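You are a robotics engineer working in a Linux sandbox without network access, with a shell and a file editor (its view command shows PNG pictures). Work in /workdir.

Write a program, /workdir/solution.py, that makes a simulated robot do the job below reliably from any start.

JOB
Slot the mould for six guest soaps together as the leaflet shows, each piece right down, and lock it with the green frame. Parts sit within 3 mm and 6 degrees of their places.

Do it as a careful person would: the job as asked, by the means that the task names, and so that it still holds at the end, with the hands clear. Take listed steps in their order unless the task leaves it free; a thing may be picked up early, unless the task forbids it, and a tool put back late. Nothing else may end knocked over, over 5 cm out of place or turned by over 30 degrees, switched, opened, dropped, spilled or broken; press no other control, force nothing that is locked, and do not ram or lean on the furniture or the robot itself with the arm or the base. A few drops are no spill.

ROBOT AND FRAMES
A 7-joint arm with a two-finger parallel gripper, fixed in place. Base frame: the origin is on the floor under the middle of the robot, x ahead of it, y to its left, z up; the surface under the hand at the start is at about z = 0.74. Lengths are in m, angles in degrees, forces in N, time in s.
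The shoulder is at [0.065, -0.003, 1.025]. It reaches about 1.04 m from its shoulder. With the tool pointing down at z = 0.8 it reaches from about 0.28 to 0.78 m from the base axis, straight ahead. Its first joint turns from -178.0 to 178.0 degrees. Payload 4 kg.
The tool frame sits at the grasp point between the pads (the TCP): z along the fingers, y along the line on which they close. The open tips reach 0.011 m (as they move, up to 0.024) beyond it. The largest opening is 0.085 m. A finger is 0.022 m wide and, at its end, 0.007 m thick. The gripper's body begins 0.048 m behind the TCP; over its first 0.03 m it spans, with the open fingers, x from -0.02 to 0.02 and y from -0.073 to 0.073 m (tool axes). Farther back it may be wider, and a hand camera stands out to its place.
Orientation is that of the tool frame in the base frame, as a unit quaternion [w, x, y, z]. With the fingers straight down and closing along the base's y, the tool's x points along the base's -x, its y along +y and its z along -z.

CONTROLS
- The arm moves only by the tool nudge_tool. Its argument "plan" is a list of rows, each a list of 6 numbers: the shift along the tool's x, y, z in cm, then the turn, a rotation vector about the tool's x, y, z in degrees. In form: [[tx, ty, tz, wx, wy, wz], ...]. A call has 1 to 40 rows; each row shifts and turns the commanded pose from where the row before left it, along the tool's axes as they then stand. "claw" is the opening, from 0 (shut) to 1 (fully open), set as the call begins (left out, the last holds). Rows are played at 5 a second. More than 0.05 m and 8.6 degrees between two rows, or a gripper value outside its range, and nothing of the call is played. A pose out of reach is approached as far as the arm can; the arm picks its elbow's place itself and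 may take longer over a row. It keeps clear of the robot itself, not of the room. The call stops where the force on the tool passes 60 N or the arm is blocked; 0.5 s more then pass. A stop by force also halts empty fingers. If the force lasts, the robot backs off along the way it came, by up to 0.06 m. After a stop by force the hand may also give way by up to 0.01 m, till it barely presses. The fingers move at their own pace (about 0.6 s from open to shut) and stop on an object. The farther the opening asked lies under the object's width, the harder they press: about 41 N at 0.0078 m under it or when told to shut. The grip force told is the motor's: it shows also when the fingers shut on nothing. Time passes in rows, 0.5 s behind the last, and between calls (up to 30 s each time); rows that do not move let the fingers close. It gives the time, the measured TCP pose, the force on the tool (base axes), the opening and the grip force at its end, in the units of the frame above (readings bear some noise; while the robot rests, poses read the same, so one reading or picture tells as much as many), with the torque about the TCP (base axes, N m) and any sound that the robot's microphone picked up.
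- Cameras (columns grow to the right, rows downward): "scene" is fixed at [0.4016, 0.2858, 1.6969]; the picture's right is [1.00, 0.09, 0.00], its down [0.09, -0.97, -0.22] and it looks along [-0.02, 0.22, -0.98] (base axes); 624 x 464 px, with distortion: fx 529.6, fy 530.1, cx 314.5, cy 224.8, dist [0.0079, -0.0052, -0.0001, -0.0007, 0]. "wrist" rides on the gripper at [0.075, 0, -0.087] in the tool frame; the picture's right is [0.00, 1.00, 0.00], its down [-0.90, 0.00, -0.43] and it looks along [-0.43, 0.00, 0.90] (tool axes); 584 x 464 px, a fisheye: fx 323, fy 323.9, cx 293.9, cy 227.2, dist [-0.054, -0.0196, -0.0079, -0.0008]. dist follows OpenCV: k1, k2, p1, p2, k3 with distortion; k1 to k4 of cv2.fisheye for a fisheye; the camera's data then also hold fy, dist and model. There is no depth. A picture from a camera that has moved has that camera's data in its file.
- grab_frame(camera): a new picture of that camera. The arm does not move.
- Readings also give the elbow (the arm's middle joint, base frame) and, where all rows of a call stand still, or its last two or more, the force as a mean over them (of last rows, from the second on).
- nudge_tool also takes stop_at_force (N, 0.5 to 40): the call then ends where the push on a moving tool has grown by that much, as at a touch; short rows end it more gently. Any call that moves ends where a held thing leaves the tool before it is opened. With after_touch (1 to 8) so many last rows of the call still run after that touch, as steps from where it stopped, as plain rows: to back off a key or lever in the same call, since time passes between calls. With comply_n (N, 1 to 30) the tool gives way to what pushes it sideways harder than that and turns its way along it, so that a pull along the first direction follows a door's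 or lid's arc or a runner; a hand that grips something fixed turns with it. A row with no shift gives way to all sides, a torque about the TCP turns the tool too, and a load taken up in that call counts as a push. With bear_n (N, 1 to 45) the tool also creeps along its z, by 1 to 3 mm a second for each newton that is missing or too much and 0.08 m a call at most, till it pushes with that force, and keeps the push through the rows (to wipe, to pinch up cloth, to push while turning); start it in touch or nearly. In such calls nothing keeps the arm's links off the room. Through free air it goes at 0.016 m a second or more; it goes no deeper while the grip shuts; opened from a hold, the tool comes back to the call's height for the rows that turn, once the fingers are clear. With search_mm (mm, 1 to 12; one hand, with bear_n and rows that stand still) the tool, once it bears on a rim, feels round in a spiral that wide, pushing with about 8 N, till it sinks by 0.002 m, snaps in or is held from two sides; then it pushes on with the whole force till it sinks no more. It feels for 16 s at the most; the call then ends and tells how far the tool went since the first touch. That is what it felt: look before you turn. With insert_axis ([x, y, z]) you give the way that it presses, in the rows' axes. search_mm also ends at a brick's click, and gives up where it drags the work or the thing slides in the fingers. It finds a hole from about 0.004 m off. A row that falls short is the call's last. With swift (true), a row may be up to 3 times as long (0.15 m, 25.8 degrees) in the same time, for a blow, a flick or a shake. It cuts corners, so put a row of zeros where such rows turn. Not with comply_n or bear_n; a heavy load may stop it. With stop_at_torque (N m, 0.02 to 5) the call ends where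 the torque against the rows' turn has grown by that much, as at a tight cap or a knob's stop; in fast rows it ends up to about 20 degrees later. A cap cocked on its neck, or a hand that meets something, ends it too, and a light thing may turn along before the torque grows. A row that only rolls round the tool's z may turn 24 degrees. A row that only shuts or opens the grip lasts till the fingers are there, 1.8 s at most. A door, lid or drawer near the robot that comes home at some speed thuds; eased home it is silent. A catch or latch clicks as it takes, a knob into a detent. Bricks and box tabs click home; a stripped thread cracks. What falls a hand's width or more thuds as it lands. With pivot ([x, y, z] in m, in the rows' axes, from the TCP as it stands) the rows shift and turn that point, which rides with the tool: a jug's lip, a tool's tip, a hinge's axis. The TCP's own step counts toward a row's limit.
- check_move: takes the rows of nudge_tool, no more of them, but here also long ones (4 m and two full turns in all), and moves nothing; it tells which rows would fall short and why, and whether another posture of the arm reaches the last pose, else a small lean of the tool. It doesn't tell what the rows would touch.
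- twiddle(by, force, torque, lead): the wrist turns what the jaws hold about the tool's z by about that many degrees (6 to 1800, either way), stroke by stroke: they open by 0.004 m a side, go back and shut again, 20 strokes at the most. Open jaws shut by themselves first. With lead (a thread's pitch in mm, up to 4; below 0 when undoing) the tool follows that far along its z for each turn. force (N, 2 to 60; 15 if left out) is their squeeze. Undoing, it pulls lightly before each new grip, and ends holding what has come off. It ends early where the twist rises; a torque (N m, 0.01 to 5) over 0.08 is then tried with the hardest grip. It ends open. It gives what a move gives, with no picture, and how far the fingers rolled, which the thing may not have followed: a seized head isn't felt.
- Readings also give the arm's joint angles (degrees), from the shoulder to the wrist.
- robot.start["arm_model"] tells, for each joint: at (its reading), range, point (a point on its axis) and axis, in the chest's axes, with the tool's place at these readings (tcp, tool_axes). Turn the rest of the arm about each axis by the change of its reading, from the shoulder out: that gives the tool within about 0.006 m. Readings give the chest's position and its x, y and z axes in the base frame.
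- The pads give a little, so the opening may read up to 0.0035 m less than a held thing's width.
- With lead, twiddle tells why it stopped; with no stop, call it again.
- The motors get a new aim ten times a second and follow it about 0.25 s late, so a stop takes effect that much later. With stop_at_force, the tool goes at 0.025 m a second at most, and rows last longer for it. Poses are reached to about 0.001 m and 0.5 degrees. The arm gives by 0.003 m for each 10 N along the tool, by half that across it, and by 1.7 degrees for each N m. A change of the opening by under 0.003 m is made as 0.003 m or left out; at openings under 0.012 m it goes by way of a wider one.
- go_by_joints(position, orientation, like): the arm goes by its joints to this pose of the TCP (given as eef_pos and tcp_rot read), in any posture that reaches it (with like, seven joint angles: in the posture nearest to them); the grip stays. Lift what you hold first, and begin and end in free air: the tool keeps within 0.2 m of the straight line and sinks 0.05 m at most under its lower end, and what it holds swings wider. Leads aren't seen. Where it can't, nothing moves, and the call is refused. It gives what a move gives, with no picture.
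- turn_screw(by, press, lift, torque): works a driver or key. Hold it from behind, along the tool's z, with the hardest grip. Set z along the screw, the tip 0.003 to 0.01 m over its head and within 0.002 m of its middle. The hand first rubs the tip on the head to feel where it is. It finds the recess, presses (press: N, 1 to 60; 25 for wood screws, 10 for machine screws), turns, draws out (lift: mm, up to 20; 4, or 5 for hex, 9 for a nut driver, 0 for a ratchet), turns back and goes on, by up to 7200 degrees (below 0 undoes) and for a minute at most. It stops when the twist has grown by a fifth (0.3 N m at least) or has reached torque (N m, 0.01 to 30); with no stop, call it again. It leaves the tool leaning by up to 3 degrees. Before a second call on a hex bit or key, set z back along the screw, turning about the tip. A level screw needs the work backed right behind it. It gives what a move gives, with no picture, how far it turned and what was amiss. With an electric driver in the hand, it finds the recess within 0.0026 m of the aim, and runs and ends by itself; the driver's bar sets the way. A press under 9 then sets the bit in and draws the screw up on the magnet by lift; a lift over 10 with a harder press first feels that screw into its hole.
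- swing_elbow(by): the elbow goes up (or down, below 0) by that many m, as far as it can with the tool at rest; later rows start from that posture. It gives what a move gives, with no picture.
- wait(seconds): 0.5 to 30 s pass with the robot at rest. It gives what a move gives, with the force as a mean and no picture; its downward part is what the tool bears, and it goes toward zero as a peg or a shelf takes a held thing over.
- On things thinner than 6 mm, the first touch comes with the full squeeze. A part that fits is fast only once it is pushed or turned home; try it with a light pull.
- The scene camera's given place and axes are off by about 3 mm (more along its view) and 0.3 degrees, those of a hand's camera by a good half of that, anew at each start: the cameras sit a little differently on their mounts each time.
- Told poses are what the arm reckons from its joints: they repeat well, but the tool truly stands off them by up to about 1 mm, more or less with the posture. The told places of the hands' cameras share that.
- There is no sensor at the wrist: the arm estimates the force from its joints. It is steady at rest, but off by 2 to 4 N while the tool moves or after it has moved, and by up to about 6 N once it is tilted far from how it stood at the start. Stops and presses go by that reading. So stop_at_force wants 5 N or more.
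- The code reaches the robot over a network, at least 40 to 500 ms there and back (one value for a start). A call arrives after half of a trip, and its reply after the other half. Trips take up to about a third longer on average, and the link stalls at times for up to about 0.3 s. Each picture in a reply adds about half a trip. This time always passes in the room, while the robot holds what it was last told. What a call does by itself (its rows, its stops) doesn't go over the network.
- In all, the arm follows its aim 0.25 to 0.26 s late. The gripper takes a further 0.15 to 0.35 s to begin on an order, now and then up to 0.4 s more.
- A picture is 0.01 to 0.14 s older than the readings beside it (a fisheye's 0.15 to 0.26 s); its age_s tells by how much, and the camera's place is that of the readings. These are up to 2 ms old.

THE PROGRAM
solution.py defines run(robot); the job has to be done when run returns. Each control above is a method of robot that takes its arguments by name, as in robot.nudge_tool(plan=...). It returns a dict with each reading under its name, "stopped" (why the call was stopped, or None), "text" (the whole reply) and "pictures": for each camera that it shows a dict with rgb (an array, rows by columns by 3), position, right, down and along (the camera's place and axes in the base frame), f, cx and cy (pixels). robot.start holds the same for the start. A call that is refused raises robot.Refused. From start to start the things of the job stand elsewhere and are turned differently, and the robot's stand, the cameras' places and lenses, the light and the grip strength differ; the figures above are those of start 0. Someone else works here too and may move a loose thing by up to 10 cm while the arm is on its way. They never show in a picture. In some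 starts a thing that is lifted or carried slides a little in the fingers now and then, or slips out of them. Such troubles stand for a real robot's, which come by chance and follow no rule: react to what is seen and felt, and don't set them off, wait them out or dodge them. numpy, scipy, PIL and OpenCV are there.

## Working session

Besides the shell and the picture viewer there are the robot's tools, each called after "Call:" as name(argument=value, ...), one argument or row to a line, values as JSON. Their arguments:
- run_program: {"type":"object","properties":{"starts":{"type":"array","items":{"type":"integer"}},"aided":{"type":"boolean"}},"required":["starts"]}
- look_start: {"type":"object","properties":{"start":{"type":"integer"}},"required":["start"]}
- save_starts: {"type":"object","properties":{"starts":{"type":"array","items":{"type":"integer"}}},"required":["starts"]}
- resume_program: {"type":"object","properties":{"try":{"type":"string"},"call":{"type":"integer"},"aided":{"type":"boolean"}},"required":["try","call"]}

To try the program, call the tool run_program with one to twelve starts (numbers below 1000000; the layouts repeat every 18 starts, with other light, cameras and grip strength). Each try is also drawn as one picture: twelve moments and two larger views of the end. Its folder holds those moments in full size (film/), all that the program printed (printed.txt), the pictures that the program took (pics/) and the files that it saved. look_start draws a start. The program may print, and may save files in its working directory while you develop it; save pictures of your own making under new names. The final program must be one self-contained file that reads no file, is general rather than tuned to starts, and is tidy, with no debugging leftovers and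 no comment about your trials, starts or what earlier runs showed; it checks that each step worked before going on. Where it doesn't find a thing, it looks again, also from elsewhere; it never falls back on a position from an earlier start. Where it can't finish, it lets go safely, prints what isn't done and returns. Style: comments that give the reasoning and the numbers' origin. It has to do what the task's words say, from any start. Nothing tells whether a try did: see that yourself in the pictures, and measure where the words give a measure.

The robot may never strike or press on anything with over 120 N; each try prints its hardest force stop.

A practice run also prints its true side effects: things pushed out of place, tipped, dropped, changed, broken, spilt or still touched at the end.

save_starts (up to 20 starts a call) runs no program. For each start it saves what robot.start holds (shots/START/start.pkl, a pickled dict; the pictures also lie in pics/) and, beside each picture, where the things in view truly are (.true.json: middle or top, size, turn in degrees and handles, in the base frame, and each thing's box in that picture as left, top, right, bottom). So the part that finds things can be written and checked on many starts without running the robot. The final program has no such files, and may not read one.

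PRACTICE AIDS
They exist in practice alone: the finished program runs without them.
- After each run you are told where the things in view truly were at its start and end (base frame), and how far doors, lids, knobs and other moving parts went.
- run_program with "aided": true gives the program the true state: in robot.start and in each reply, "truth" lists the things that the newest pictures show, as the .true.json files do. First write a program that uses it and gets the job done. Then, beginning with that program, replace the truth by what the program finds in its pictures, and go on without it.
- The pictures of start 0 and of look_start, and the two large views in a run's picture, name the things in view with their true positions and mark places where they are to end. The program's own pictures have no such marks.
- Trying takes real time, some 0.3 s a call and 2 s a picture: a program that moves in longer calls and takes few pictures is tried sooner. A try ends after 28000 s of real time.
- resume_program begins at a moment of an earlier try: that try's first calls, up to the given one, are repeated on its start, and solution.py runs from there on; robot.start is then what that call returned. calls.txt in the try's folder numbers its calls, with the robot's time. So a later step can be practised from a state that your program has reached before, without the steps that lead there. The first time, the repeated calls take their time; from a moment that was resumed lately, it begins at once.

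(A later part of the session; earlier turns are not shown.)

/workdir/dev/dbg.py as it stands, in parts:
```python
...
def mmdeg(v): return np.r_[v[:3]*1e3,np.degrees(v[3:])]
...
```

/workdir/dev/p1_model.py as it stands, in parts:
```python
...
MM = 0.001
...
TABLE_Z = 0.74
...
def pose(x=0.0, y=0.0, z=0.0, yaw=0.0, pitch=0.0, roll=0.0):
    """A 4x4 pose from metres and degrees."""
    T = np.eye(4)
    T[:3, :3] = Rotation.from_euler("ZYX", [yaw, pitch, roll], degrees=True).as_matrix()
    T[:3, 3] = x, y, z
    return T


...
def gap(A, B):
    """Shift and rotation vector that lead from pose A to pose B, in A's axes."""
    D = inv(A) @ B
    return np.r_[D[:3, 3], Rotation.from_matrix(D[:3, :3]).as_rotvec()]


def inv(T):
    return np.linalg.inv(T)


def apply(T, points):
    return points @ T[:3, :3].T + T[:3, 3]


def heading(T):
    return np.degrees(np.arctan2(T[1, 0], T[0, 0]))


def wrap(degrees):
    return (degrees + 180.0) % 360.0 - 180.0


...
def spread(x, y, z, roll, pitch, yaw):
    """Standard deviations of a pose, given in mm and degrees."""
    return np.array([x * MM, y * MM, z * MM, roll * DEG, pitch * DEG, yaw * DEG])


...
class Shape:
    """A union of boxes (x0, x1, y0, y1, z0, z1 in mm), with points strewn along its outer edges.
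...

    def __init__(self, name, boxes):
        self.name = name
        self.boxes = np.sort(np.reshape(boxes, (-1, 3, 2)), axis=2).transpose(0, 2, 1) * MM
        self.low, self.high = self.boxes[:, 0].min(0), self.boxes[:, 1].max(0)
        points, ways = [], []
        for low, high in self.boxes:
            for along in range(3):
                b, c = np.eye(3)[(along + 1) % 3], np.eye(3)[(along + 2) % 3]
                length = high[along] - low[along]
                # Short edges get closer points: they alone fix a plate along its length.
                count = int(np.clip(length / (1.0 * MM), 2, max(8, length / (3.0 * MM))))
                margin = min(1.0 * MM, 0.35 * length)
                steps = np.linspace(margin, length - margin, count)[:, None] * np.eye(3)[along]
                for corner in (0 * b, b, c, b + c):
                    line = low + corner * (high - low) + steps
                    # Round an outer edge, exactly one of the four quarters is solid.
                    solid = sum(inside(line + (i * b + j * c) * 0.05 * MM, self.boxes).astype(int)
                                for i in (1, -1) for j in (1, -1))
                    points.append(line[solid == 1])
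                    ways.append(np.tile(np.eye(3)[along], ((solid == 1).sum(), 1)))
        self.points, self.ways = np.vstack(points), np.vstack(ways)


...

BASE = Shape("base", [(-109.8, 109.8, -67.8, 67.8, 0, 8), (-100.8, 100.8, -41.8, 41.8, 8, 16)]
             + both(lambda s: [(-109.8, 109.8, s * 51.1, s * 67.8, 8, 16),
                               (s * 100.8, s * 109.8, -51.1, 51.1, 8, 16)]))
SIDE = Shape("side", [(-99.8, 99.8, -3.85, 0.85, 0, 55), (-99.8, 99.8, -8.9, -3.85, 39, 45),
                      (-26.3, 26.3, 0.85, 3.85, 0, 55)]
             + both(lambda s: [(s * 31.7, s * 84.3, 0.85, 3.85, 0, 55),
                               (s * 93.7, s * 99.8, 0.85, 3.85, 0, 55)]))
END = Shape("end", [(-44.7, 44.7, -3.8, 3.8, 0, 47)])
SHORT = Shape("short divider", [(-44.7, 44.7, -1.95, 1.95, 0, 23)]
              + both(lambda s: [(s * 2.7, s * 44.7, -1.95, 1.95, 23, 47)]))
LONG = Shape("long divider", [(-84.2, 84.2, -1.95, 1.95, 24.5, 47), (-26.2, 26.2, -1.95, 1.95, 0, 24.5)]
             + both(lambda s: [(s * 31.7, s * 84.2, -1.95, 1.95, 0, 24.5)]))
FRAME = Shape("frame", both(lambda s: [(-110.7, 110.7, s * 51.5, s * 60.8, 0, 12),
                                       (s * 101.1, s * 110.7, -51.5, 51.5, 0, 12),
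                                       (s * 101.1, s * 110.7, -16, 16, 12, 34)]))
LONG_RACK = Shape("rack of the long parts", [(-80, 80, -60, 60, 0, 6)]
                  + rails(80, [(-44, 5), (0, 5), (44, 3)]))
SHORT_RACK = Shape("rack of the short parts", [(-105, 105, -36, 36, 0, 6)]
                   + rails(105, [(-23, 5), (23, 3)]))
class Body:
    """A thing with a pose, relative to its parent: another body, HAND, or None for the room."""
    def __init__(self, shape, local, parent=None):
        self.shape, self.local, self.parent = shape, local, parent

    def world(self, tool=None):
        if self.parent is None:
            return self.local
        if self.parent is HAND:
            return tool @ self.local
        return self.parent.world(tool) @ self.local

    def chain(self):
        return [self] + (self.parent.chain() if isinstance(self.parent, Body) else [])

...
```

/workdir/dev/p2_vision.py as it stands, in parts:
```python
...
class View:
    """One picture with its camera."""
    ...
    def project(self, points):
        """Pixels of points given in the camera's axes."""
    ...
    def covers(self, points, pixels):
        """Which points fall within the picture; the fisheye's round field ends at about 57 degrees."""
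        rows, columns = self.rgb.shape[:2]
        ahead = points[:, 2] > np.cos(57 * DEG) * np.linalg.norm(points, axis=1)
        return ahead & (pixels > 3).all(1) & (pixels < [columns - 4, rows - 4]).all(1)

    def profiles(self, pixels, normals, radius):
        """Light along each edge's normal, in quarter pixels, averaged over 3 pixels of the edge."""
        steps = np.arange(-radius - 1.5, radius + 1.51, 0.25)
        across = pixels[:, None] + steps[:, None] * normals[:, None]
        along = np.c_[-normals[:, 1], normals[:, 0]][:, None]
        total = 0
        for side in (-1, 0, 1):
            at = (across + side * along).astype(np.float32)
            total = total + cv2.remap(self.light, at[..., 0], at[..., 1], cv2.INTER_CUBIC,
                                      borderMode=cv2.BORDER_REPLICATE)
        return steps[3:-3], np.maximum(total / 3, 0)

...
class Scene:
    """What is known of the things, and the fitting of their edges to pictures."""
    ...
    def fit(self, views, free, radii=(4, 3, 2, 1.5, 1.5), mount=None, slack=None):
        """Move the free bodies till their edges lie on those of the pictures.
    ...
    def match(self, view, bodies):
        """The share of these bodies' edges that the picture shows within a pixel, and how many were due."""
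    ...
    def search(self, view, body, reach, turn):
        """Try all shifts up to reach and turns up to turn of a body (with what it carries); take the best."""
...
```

View /workdir/pics/all0.png

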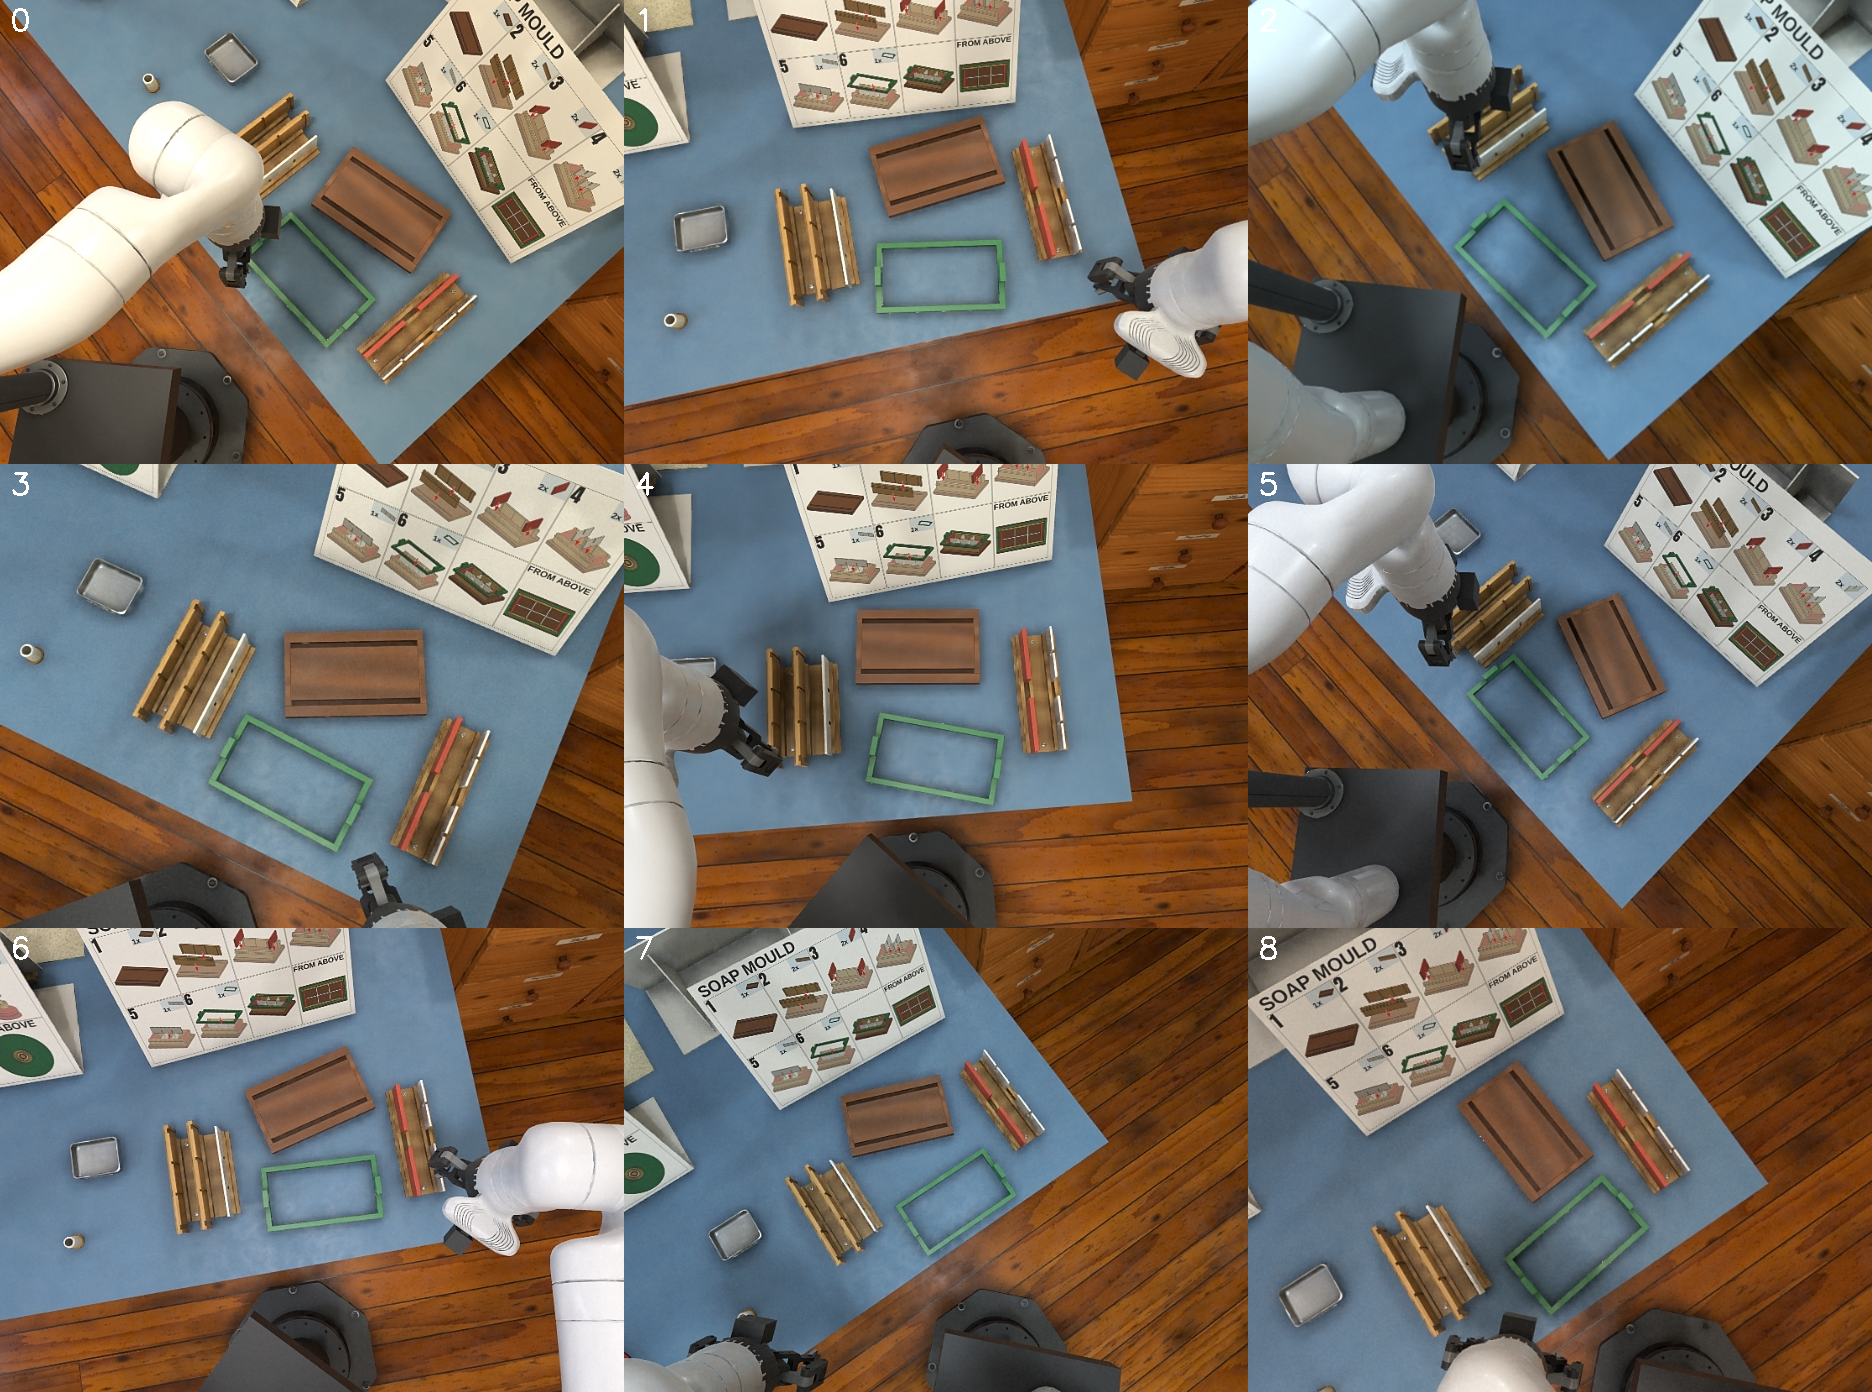

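View /workdir/pics/all1.png

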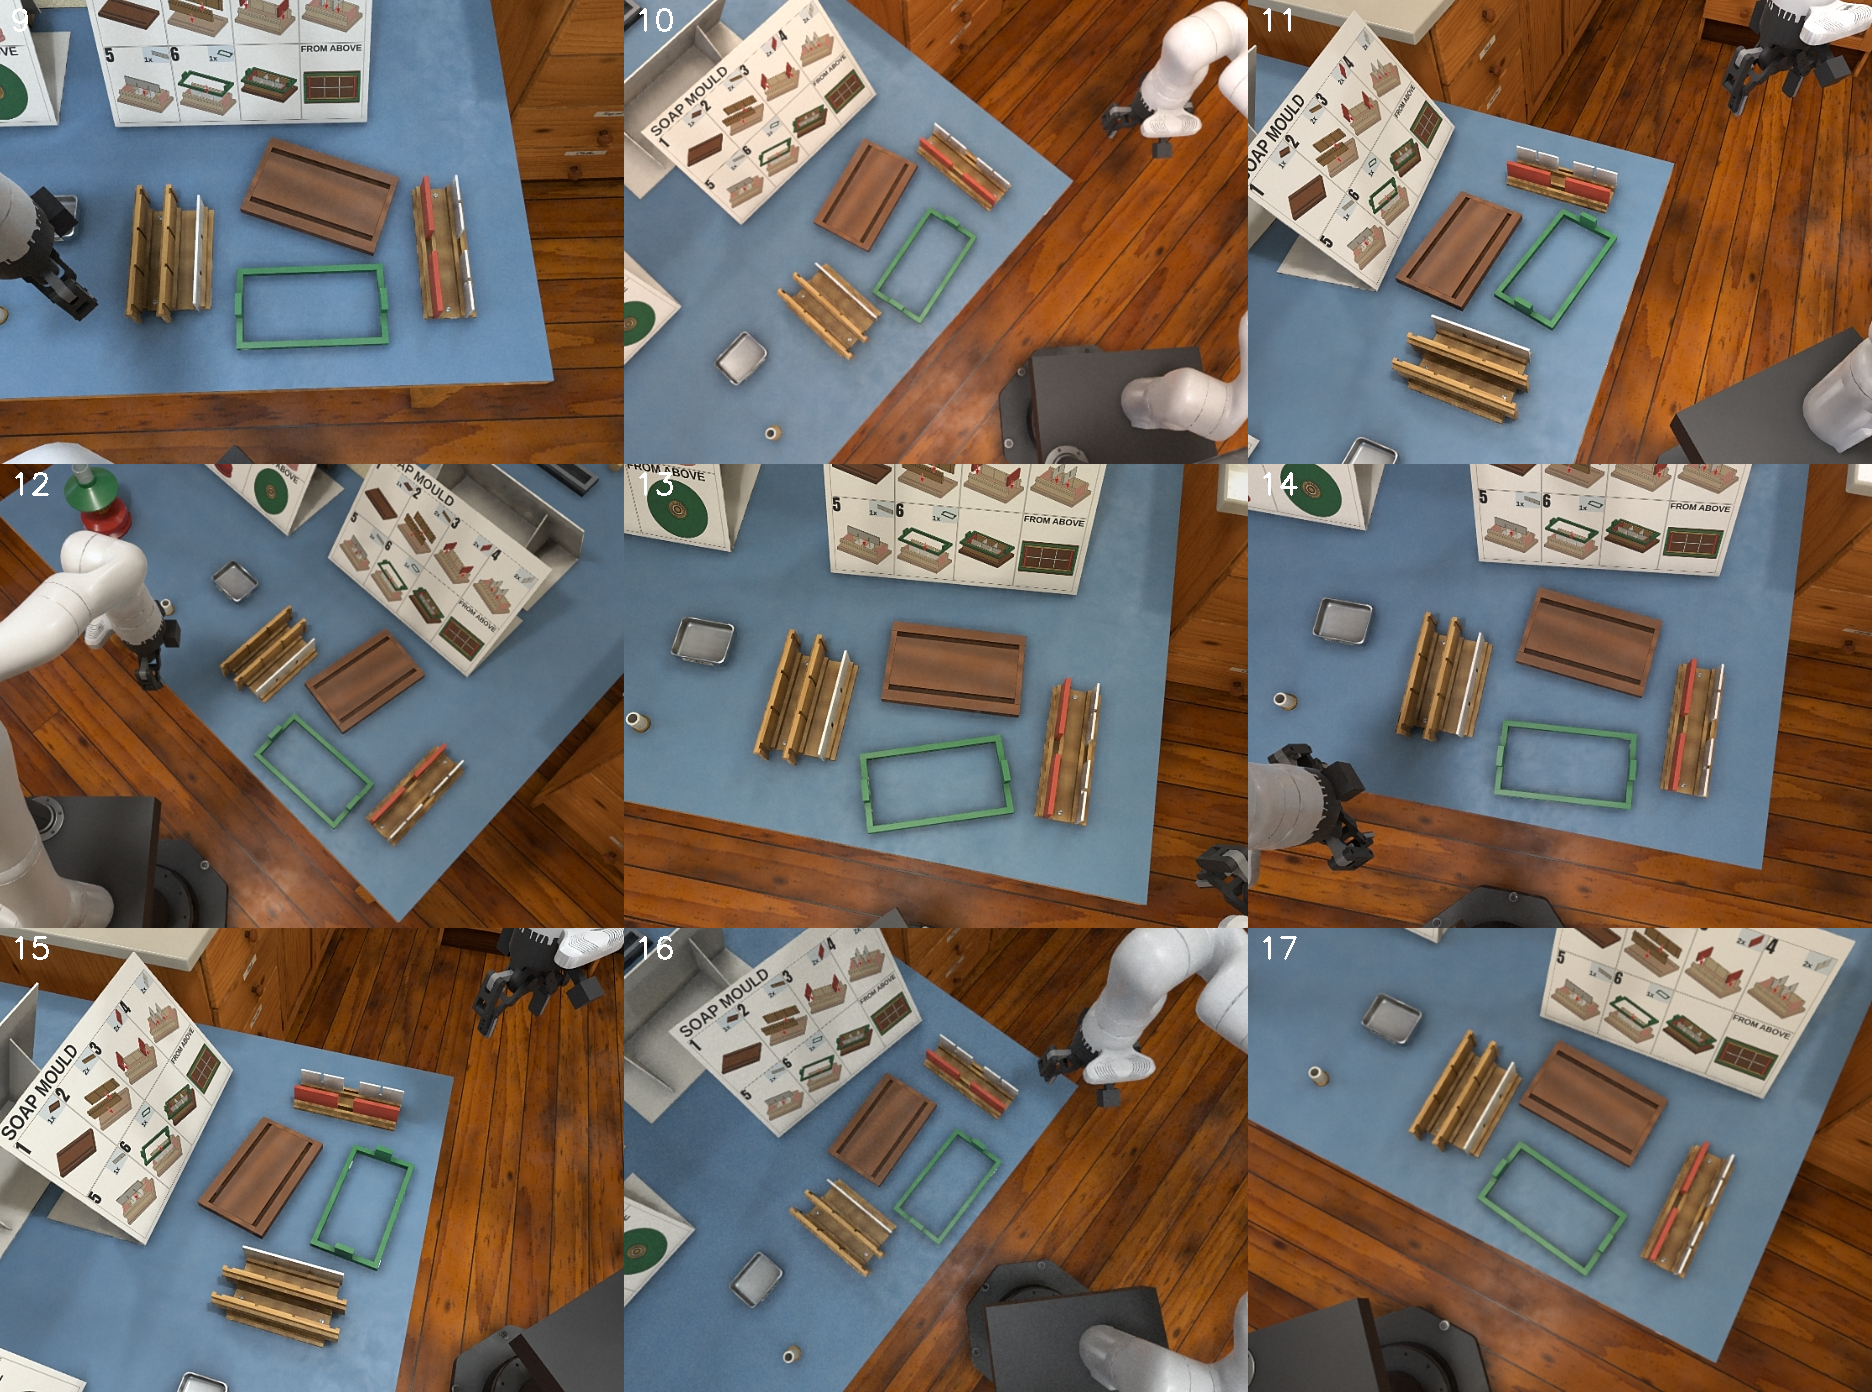

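```bash
cd /workdir; cat > dev/t2.py <<'EOF'
for f in ('p1_model','p2_vision','dbg'): exec(open(f'/workdir/dev/{f}.py').read())
def T(i):
    th=json.load(open(f'shots/{i}/pics/000_scene.true.json'))['things']; d={}
    for t in th: d.setdefault(t['name'],[]).append(t)
    return d
for i in range(18):
    st=pickle.load(open(f'shots/{i}/start.pkl','rb')); v=View(st['pictures']['scene']); d=T(i)
    def col(P):
        px=v.project(apply(inv(v.told),np.array(P))); px=np.clip(np.rint(px).astype(int),0,[623,463]); c=np.median(v.rgb[px[:,1],px[:,0]],0)
        return '%5.2f %5.2f %3d|'%(np.log(c[0]/c[1]),np.log(c[2]/c[1]),255*c.max())
    def line(t,z,L,y=0,yaw=0): return apply(pose(*t['centre'][:2],z,t['yaw']+yaw),np.c_[np.linspace(-L,L,21),np.full(21,y),np.zeros(21)])
    b=d['mould base'][0]; f=d['clamping frame'][0]
    sh=np.array(st['arm_model']['point'])[0,:2]
    R=lambda t:np.linalg.norm(np.array(t['centre'][:2])-sh)
    az=np.degrees(np.arctan2(*(np.array(b['centre'][:2])-sh)[::-1]))
    print('%2d'%i,col(line(b,.756,.09)),col(line(f,.752,.09,.056)),col(line(f,.74,.06)),col(line(d['mould side'][-1],.801,.09)),col(line(d['mould end'][0],.793,.04,0,90)),col(line(d['long divider'][0],.793,.07)),
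      'base r %.3f rel yaw %4.0f'%(R(b),(b['yaw']-az)%180-90),'frame %.2f'%R(f),'max short %.3f end %.3f'%(max(map(R,d['short divider'])),max(map(R,d['mould end']))),'side',['%.2f'%R(t) for t in d['mould side']], np.round(st['eef_pos'],2))
EOF
python3 dev/t2.py
```

```text
 0  0.39 -0.37 135| -0.41 -0.49 114| -0.18  0.05 110|  0.31 -0.61 182|  0.67 -0.56 147|  0.11 -0.20 158| base r 0.695 rel yaw    9 frame 0.51 max short 0.678 end 0.669 side ['0.68', '0.66'] [0.3  0.42 0.99]
 1  0.39 -0.36 127| -0.44 -0.20  81| -0.18  0.09 166|  0.26 -0.49 222|  0.66 -0.37 190|  0.11 -0.20 143| base r 0.702 rel yaw    7 frame 0.50 max short 0.692 end 0.679 side ['0.66', '0.64'] [0.47 0.13 0.99]
 2  0.23 -0.28  92| -0.49 -0.23 121| -0.33  0.21 150| -0.08 -0.31 115|  0.51 -0.24 127| -0.07 -0.03 168| base r 0.538 rel yaw  -18 frame 0.34 max short 0.533 end 0.522 side ['0.55', '0.53'] [0.21 0.38 1.05]
 3  0.34 -0.34 131| -0.42 -0.37 156| -0.19  0.11 166|  0.23 -0.48 212|  0.75 -0.24 187|  0.04 -0.13 155| base r 0.663 rel yaw   34 frame 0.47 max short 0.683 end 0.663 side ['0.57', '0.56'] [0.49 0.09 1.09]
 4  0.38 -0.35 130| -0.33 -0.30 164| -0.21  0.14 165|  0.28 -0.49 127|  0.70 -0.23 204|  0.05 -0.09 202| base r 0.547 rel yaw   -1 frame 0.35 max short 0.572 end 0.552 side ['0.50', '0.48'] [0.2  0.39 1.05]
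 5  0.31 -0.27 105| -0.43 -0.26 126| -0.26  0.19 122|  0.30 -0.62  93|  0.30 -0.43  93|  0.03 -0.07 120| base r 0.613 rel yaw  -22 frame 0.41 max short 0.597 end 0.582 side ['0.57', '0.55'] [0.23 0.4  1.05]
 6  0.37 -0.27 129| -0.41 -0.33 154| -0.19  0.15 177|  0.25 -0.42 215|  0.60 -0.30 168|  0.05 -0.07 143| base r 0.620 rel yaw   24 frame 0.44 max short 0.640 end 0.618 side ['0.53', '0.51'] [0.54 0.07 0.99]
 7  0.32 -0.28 117| -0.43 -0.19 139| -0.28  0.18 170|  0.19 -0.41 192|  0.67 -0.22 185|  0.03 -0.09 127| base r 0.654 rel yaw  -14 frame 0.43 max short 0.683 end 0.663 side ['0.57', '0.56'] [0.15 0.43 1.08]
 8  0.42 -0.35 119| -0.38 -0.32 127| -0.17  0.12 135|  0.28 -0.46 198|  0.54 -0.39 147|  0.11 -0.15 136| base r 0.660 rel yaw  -87 frame 0.45 max short 0.630 end 0.619 side ['0.64', '0.61'] [0.18 0.4  1.03]
 9  0.32 -0.28 118| -0.59 -0.34 144| -0.26  0.20 176|  0.22 -0.45 174|  0.73 -0.17 196| -0.01  0.00 248| base r 0.599 rel yaw  -16 frame 0.42 max short 0.616 end 0.599 side ['0.55', '0.53'] [0.17 0.44 1.02]
10  0.42 -0.39 148| -0.40 -0.39 154| -0.13  0.10 171|  0.28 -0.47 227|  0.72 -0.31 222|  0.12 -0.12 235| base r 0.720 rel yaw    9 frame 0.52 max short 0.678 end 0.669 side ['0.68', '0.66'] [0.54 0.02 1.  ]
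11  0.37 -0.31 142| -0.53 -0.42 166| -0.20  0.14 181|  0.25 -0.48 223|  0.76 -0.25 225| -0.03  0.02 244| base r 0.671 rel yaw    2 frame 0.50 max short 0.683 end 0.663 side ['0.57', '0.56'] [ 0.42 -0.02  1.07]
12  0.39 -0.32 114| -0.45 -0.19  85| -0.20  0.12 154|  0.24 -0.43 155|  0.68 -0.27 186|  0.06 -0.10 224| base r 0.706 rel yaw   85 frame 0.50 max short 0.728 end 0.710 side ['0.62', '0.61'] [0.21 0.41 0.99]
13  0.38 -0.35 123| -0.38 -0.35 161| -0.19  0.10 161|  0.26 -0.49 213|  0.79 -0.27 205|  0.06 -0.15 145| base r 0.605 rel yaw   -2 frame 0.42 max short 0.581 end 0.570 side ['0.59', '0.57'] [0.45 0.01 1.06]
14  0.37 -0.30 113| -0.32 -0.01  87| -0.20  0.14 160|  0.27 -0.48 189|  0.64 -0.32 162|  0.07 -0.07 150| base r 0.714 rel yaw   -2 frame 0.50 max short 0.709 end 0.692 side ['0.64', '0.62'] [0.19 0.42 1.01]
15  0.35 -0.31 133| -0.47 -0.17 134| -0.24  0.16 181|  0.44 -1.02  95|  0.99 -0.29 137|  0.15 -0.15  99| base r 0.713 rel yaw   -7 frame 0.52 max short 0.728 end 0.710 side ['0.62', '0.61'] [0.49 0.09 1.07]
16  0.38 -0.28 115| -0.47 -0.32 135| -0.24  0.15 156|  0.19 -0.38 178|  0.55 -0.30 147|  0.19 -0.27 126| base r 0.630 rel yaw   12 frame 0.44 max short 0.683 end 0.663 side ['0.57', '0.56'] [0.54 0.03 0.98]
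17  0.39 -0.33 115| -0.31 -0.03  90| -0.19  0.11 155|  0.27 -0.46 164|  0.75 -0.22 191|  0.07 -0.11 222| base r 0.703 rel yaw    5 frame 0.52 max short 0.751 end 0.730 side ['0.61', '0.60'] [ 0.53 -0.13  0.99]
```

```bash
cd /workdir; python3 - <<'EOF'
import re
s=open('dev/p1_model.py').read()
s=s.replace('''    def __init__(self, name, boxes):
        self.name = name
''','''    def __init__(self, name, hue, boxes):
        self.name, self.hue = name, hue
''')
s=s.replace('''BASE = Shape("base", [''','''# Hues are log(red / green) and log(blue / green), which shade and exposure hardly change.
BLUE, BROWN, TAN = (-0.20, 0.13), (0.37, -0.32), (0.26, -0.49)
RED, WHITE, GREEN = (0.72, -0.27), (0.03, -0.07), (-0.46, -0.32)

BASE = Shape("base", BROWN, [''')
s=s.replace('Shape("side", [','Shape("side", TAN, [').replace('Shape("end", [','Shape("end", RED, [').replace('Shape("short divider", [','Shape("short divider", WHITE, [').replace('Shape("long divider", [','Shape("long divider", WHITE, [').replace('Shape("frame", both','Shape("frame", GREEN, both').replace('long parts", [','long parts", TAN, [').replace('short parts", [','short parts", TAN, [')
open('dev/p1_model.py','w').write(s)
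s=open('dev/p2_vision.py').read()
s=s.replace('''    def profiles(self, pixels, normals, radius):''','''    def likeness(self, hue):
        """How near each pixel is to this hue, from 0 to 1; the blue table top gives the white balance."""
        logs = np.log(self.rgb + 0.02)
        hues = logs[..., [0, 2]] - logs[..., 1:2]
        table = hues[np.linalg.norm(hues - BLUE, axis=2) < 0.2]
        if len(table) > 5000:
            hues = hues - np.median(table, axis=0) + BLUE
        return np.exp(-0.5 * ((hues - hue) ** 2).sum(2) / 0.13 ** 2).astype(np.float32)

    def profiles(self, pixels, normals, radius):''')
s+='''
    def sweep(self, view, body, count=3):
        """The few flat poses at which the picture's colours look most like the body with all it carries."""
        camera, cell = self.camera(view), 2.5 * MM
        middle = camera[:3, 3] + camera[:3, 2] * (TABLE_Z - camera[2, 3]) / min(camera[2, 2], -0.5)
        steps = np.arange(-0.55, 0.55, cell)
        grid = np.stack(np.meshgrid(middle[0] + steps, middle[1] + steps), -1)
        flat = pose(*body.local[:2, 3], yaw=heading(body.local))
        layers = {}
        for part in self.bodies:
            if body in part.chain():
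                corners = apply(inv(flat) @ part.world(), part.shape.corners)
                top = round(float(corners[..., 2].max(1).min()), 3)
                layers.setdefault((part.shape.hue, top), []).extend(corners[..., :2])
        charts = []
        for hue, top in layers:
            seen = apply(inv(camera), np.c_[grid.reshape(-1, 2), np.full(len(steps) ** 2, top)])
            pixels = view.project(seen)
            pixels = np.where(view.covers(seen, pixels)[:, None], pixels, -9).reshape(grid.shape)
            charts.append(cv2.remap(view.likeness(hue), pixels.astype(np.float32), None, cv2.INTER_LINEAR))
        best, yaws = np.full(grid.shape[:2], -np.inf), np.zeros(grid.shape[:2])
        for yaw in range(0, 360, 5):
            score = 0
            for chart, outlines in zip(charts, layers.values()):
                # The hue counts for a pose inside the outline, and against it in a band 12 mm wide round it.
                mask = np.zeros((121, 121), np.float32)
                for corners in outlines:
                    hull = cv2.convexHull(np.int32((corners @ pose(yaw=yaw)[:2, :2].T / cell + 60) * 16))
                    cv2.fillConvexPoly(mask, hull, 1, shift=4)
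                band = cv2.dilate(mask, cv2.getStructuringElement(cv2.MORPH_ELLIPSE, (11, 11))) - mask
                score = score + cv2.filter2D(chart, -1, mask / mask.sum() - band / band.sum()) / len(charts)
            yaws[score > best] = yaw
            best = np.maximum(best, score)
        found = []
        for _ in range(count):
            at = np.unravel_index(best.argmax(), best.shape)
            found.append((best[at], pose(*grid[at], yaw=yaws[at]) @ inv(flat) @ body.local))
            best[np.linalg.norm(grid - grid[at], axis=2) < 0.04] = -np.inf
        return found
'''
open('dev/p2_vision.py','w').write(s)
s=open('dev/p1_model.py').read()
s=s.replace('''        points, ways = [], []
''','''        self.corners = np.array([[[box[i, 0], box[j, 1], box[k, 2]] for i, j, k in np.ndindex(2, 2, 2)]
                                 for box in self.boxes])
        points, ways = [], []
''')
open('dev/p1_model.py','w').write(s)
EOF
cat > dev/t3.py <<'EOF'
import time,sys
for f in ('p1_model','p2_vision','dbg'): exec(open(f'/workdir/dev/{f}.py').read())
def T(i):
    th=json.load(open(f'shots/{i}/pics/000_scene.true.json'))['things']; d={}
    for t in th: d.setdefault(t['name'],[]).append(t)
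    return d
def group(k):
    z=pose(z=TABLE_Z)
    if k=='base': return [Body(BASE,z)]
    if k=='frame': return [Body(FRAME,z)]
    if k=='long':
        r=Body(LONG_RACK,z); return [r]+[Body(s,pose(0,y,.006),r) for s,y in ((SIDE,-.044),(SIDE,0),(LONG,.044))]
    r=Body(SHORT_RACK,z); return [r]+[Body(s,pose(x,y,.006),r) for s,y in ((END,-.023),(SHORT,.023)) for x in (-.061,.061)]
for i in range(18):
    st=pickle.load(open(f'shots/{i}/start.pkl','rb')); v=View(st['pictures']['scene']); d=T(i)
    tr={'base':pose(*d['mould base'][0]['centre'][:2],.74,d['mould base'][0]['yaw']),'frame':pose(*d['clamping frame'][0]['centre'][:2],.74,d['clamping frame'][0]['yaw']),
        'long':pose(*d['long divider'][0]['centre'][:2],.74,-135)@pose(y=-.044),'short':pose(*np.mean([t['centre'][:2] for t in d['mould end']+d['short divider']],0),.74,-135)}
    out='%2d'%i; t0=time.time()
    for k in tr:
        sc=Scene(); sc.bodies=group(k); b=sc.bodies[0]
        c=sc.sweep(v,b); b.local=c[0][1]
        g=mmdeg(gap(tr[k],b.local)); e0=np.hypot(*g[:2])
        sc.search(v,b,.008,4); sc.fit([v],{b:spread(5,5,3,.3,.3,3)})
        g=mmdeg(gap(tr[k],b.local)); yaw=wrap(heading(b.local)-heading(tr[k]))
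        if k in('base','frame'): yaw=(yaw+90)%180-90
        out+=' | %s %.2f %.2f e %3.0f %3.0f %4.0f m %.2f'%(k,c[0][0],c[1][0],e0,np.hypot(*g[:2]),yaw,sc.match(v,sc.bodies)[0])
    print(out,'%.1fs'%(time.time()-t0))
EOF
python3 dev/t3.py
```

```text
 0 | base 0.87 0.53 e   6   6    0 m 1.00 | frame 0.43 0.26 e   5   5    1 m 0.91 | long 0.29 0.25 e  32  20    0 m 0.36 | short 0.56 0.33 e   5   6    0 m 0.82 12.7s
 1 | base 0.86 0.54 e   8   8   -0 m 1.00 | frame 0.58 0.31 e   7   7    0 m 0.95 | long 0.53 0.40 e   9   8    0 m 0.87 | short 0.50 0.28 e   7   8    0 m 0.82 14.7s
 2 | base 0.26 0.23 e 574 573  -78 m 0.23 | frame 0.21 0.12 e   5   6   -0 m 0.99 | long 0.24 0.22 e 321 332  179 m 0.17 | short 0.20 0.20 e 356 360   45 m 0.17 15.1s
 3 | base 0.81 0.53 e   5   1    0 m 1.00 | frame 0.37 0.18 e   2   1   -0 m 0.99 | long 0.45 0.36 e   7   1   -0 m 0.94 | short 0.54 0.31 e   1   1   -0 m 0.80 14.0s
 4 | base 0.84 0.55 e   3   1    0 m 1.00 | frame 0.43 0.21 e   3   1    1 m 0.98 | long 0.50 0.38 e   2   2    0 m 0.77 | short 0.52 0.29 e   3   1    0 m 0.87 14.1s
 5 | base 0.85 0.55 e   9   8   -0 m 0.99 | frame 0.42 0.24 e   9   9   -0 m 0.99 | long 0.36 0.27 e  11   8   -0 m 0.74 | short 0.58 0.35 e   8   8   -0 m 0.72 14.8s
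 6 | base 0.85 0.54 e   4   3   -0 m 1.00 | frame 0.41 0.22 e   3   3    0 m 0.98 | long 0.47 0.36 e   6   4   -0 m 0.92 | short 0.49 0.27 e   5   3   -0 m 0.86 13.9s
 7 | base 0.86 0.56 e   3   5    0 m 1.00 | frame 0.47 0.26 e   5   4   -0 m 0.98 | long 0.51 0.39 e   5   4   -0 m 0.80 | short 0.44 0.28 e   4   4   -0 m 0.85 13.4s
 8 | base 0.87 0.57 e   3   4   -0 m 0.99 | frame 0.49 0.24 e   4   5    0 m 0.99 | long 0.52 0.39 e   6   5   -0 m 0.93 | short 0.48 0.28 e   5   4   -0 m 0.91 11.7s
 9 | base 0.83 0.55 e   3   1   -1 m 1.00 | frame 0.62 0.32 e   2   8    0 m 0.88 | long 0.52 0.41 e   5   2   -0 m 0.86 | short 0.49 0.29 e   4   1   -0 m 0.85 10.4s
10 | base 0.85 0.55 e   2   2   -0 m 0.99 | frame 0.53 0.30 e   4   1    0 m 0.97 | long 0.53 0.39 e   3   2   -0 m 0.76 | short 0.45 0.28 e   5   3   -0 m 0.82 10.1s
11 | base 0.79 0.52 e   1   3    0 m 0.98 | frame 0.51 0.31 e   2   8   -0 m 0.83 | long 0.40 0.31 e   8   3    0 m 0.82 | short 0.31 0.23 e   2   4    0 m 0.89 11.5s
12 | base 0.86 0.56 e   8   6   -0 m 0.98 | frame 0.46 0.22 e   5   2   -1 m 0.84 | long 0.38 0.30 e   9   8   -0 m 0.81 | short 0.61 0.38 e   4   5   -0 m 0.80 11.5s
13 | base 0.83 0.52 e   6   2   -0 m 1.00 | frame 0.58 0.33 e   2   9   -0 m 0.90 | long 0.46 0.37 e   8   2   -0 m 0.92 | short 0.50 0.30 e   1   2   -0 m 0.88 9.8s
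14 | base 0.87 0.54 e   8   7   -0 m 1.00 | frame 0.45 0.23 e   6   7   -0 m 0.98 | long 0.49 0.37 e   8   6    0 m 0.89 | short 0.48 0.27 e   7   8    0 m 0.88 8.8s
15 | base 0.82 0.54 e   7   5   -0 m 0.98 | frame 0.57 0.34 e   7   6   -0 m 0.99 | long 0.42 0.32 e  11   5    0 m 0.81 | short 0.31 0.25 e   8   5    0 m 0.93 8.3s
16 | base 0.87 0.55 e   4   5   -0 m 0.99 | frame 0.47 0.27 e   4   4   -0 m 0.98 | long 0.52 0.39 e   6   5    0 m 0.84 | short 0.39 0.27 e   6   6    0 m 0.81 8.3s
17 | base 0.88 0.56 e   8   7    0 m 0.99 | frame 0.47 0.24 e   6   7   -0 m 0.98 | long 0.46 0.35 e   9   8   -0 m 0.86 | short 0.61 0.36 e   6  12   -2 m 0.52 8.5s
```

```bash
cd /workdir; python3 - <<'EOF'
s=open('dev/p2_vision.py').read()
s=s.replace('''        table = hues[np.linalg.norm(hues - BLUE, axis=2) < 0.2]
        if len(table) > 5000:
            hues = hues - np.median(table, axis=0) + BLUE
''','''        blueness = hues[..., 1] - hues[..., 0]
        table = (blueness > 0.6 * np.percentile(blueness, 90)) & (hues[..., 1] > 0) & (self.rgb[..., 2] > 0.3)
        if table.sum() > 5000:
            hues = hues - np.median(hues[table], axis=0) + BLUE
''')
s=s.replace("camera, cell = self.camera(view), 2.5 * MM","camera, cell = self.camera(view), 3 * MM").replace("np.arange(-0.55, 0.55, cell)","np.arange(-0.6, 0.6, cell)")
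s=s.replace("(121, 121)","(99, 99)").replace("/ cell + 60)","/ cell + 49)").replace("(11, 11)","(9, 9)").replace("range(0, 360, 5)","range(0, 360, 6)")
open('dev/p2_vision.py','w').write(s)
EOF
python3 dev/t3.py; python3 - <<'EOF'
import pickle,numpy as np
st=pickle.load(open('/workdir/shots/2/start.pkl','rb')); p=st['pictures']['scene']; print({k:v for k,v in p.items() if k!='rgb'})
print(st.keys()); print(st['text'][:1500])
EOF
```

```text
 0 | base 0.86 0.53 e   5   6    0 m 1.00 | frame 0.44 0.28 e   6   5    1 m 0.91 | long 0.28 0.26 e  21  12    1 m 0.37 | short 0.43 0.28 e   5   6    0 m 0.82 6.4s
 1 | base 0.80 0.52 e   9   8   -0 m 1.00 | frame 0.55 0.30 e   6   5    0 m 0.85 | long 0.45 0.35 e   8   8    0 m 0.87 | short 0.43 0.24 e   7   7    0 m 0.85 6.1s
 2 | base 0.82 0.51 e   6   6   -0 m 0.98 | frame 0.42 0.22 e   4   6   -0 m 0.99 | long 0.25 0.23 e   7   6   -0 m 0.59 | short 0.42 0.28 e   4   5    0 m 0.75 5.9s
 3 | base 0.81 0.55 e   6   1    0 m 1.00 | frame 0.42 0.20 e   1   1   -0 m 0.99 | long 0.41 0.33 e   5   1   -0 m 0.94 | short 0.44 0.26 e   2   1   -0 m 0.79 6.3s
 4 | base 0.84 0.54 e   2   1    0 m 1.00 | frame 0.44 0.21 e   1   1    1 m 0.98 | long 0.45 0.36 e   3   2    0 m 0.78 | short 0.44 0.26 e   2   1    0 m 0.87 6.0s
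 5 | base 0.85 0.55 e  10   8   -0 m 0.98 | frame 0.46 0.26 e  11   9   -0 m 0.99 | long 0.36 0.27 e  10   8    0 m 0.73 | short 0.42 0.27 e   9   9    0 m 0.74 7.0s
 6 | base 0.85 0.54 e   3   3   -0 m 1.00 | frame 0.44 0.24 e   5   3    0 m 0.98 | long 0.41 0.33 e   5   4   -0 m 0.92 | short 0.42 0.24 e   4   3   -0 m 0.86 6.6s
 7 | base 0.87 0.55 e   3   5    0 m 1.00 | frame 0.40 0.23 e   3   4   -0 m 0.98 | long 0.41 0.33 e   5   4   -0 m 0.81 | short 0.37 0.22 e   5   4   -0 m 0.86 6.7s
 8 | base 0.86 0.56 e   5   4   -0 m 0.99 | frame 0.49 0.24 e   6   5    0 m 0.99 | long 0.44 0.35 e   4   5   -0 m 0.93 | short 0.41 0.23 e   6   4   -0 m 0.92 7.1s
 9 | base 0.85 0.54 e   5   1   -1 m 1.00 | frame 0.52 0.28 e   1   8   -0 m 0.88 | long 0.47 0.37 e   5   2   -0 m 0.86 | short 0.42 0.26 e   3   1   -0 m 0.85 7.2s
10 | base 0.84 0.56 e   1   2   -0 m 0.99 | frame 0.55 0.32 e   4   1    0 m 0.97 | long 0.44 0.34 e   2   2   -0 m 0.77 | short 0.39 0.23 e   4   3   -0 m 0.82 6.8s
11 | base 0.77 0.49 e   3   3    0 m 0.98 | frame 0.47 0.28 e   2   8   -0 m 0.83 | long 0.38 0.30 e   5   3    0 m 0.80 | short 0.27 0.20 e   2   4    0 m 0.87 6.9s
12 | base 0.86 0.56 e   9   6   -0 m 0.99 | frame 0.51 0.25 e   5   2   -1 m 0.84 | long 0.35 0.29 e   9   8   -0 m 0.81 | short 0.42 0.27 e   6   5   -0 m 0.81 6.6s
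13 | base 0.82 0.52 e   4   2   -0 m 1.00 | frame 0.51 0.30 e   3   9   -0 m 0.90 | long 0.43 0.34 e   6   1   -0 m 0.91 | short 0.42 0.26 e   2   2   -0 m 0.88 8.0s
14 | base 0.83 0.53 e   8   7   -0 m 1.00 | frame 0.42 0.22 e   5   7   -0 m 0.98 | long 0.45 0.34 e   8   6    0 m 0.89 | short 0.42 0.24 e   7   8    0 m 0.88 7.9s
15 | base 0.82 0.54 e   5   5   -0 m 0.98 | frame 0.47 0.28 e   6   6   -0 m 0.99 | long 0.37 0.30 e  11   5    0 m 0.80 | short 0.27 0.21 e   7   5    0 m 0.93 7.2s
16 | base 0.85 0.54 e   2   5   -0 m 0.99 | frame 0.46 0.26 e   4   4   -0 m 0.98 | long 0.43 0.34 e   5   5    0 m 0.84 | short 0.35 0.21 e   7   6    0 m 0.84 6.9s
17 | base 0.89 0.57 e   8   7    0 m 0.99 | frame 0.48 0.24 e   6   7   -0 m 0.98 | long 0.42 0.34 e   9   8   -0 m 0.86 | short 0.46 0.29 e   7   8   -1 m 0.63 6.6s
{'position': array([0.347 , 0.0934, 1.6969]), 'right': array([0.9951, 0.0985, 0.    ]), 'down': array([ 0.095 , -0.9596, -0.2648]), 'along': array([-0.0261,  0.2635, -0.9643]), 'f': 573.0, 'cx': 314.5, 'cy': 224.8, 'fy': 573.5, 'dist': array([ 0.0079, -0.0052, -0.0001, -0.0007,  0.    ]), 'model': 'radial', 'age_s': 0.114}
dict_keys(['stopped', 'text', 'clock', 'eef_pos', 'tcp_rot', 'wrist_force', 'wrist_torque', 'width', 'grip_force', 'joint angles', 'elbow', 'chest position', 'chest axes', 'pictures', 'arm_model'])
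clock: 0.0
eef_pos: [0.209, 0.383, 1.0457]
tcp_rot: [0.0, -0.002, 1.0, 0.0]
wrist_force: [0.0, 0.0, 0.0]
wrist_torque: [0.0, 0.0, 0.0]
width: 0.0852
grip_force: 0.1
joint angles: [68.0, 14.6, -0.7, 89.5, 0.2, 75.8, 111.4]
elbow: [0.1051, 0.0969, 1.4319]
chest position: [-0.0001, -0.0001, 1.0247]
chest axes: [[1.0, 0.0004, 0.0], [-0.0004, 1.0, 0.0], [0.0, 0.0, 1.0]]
```

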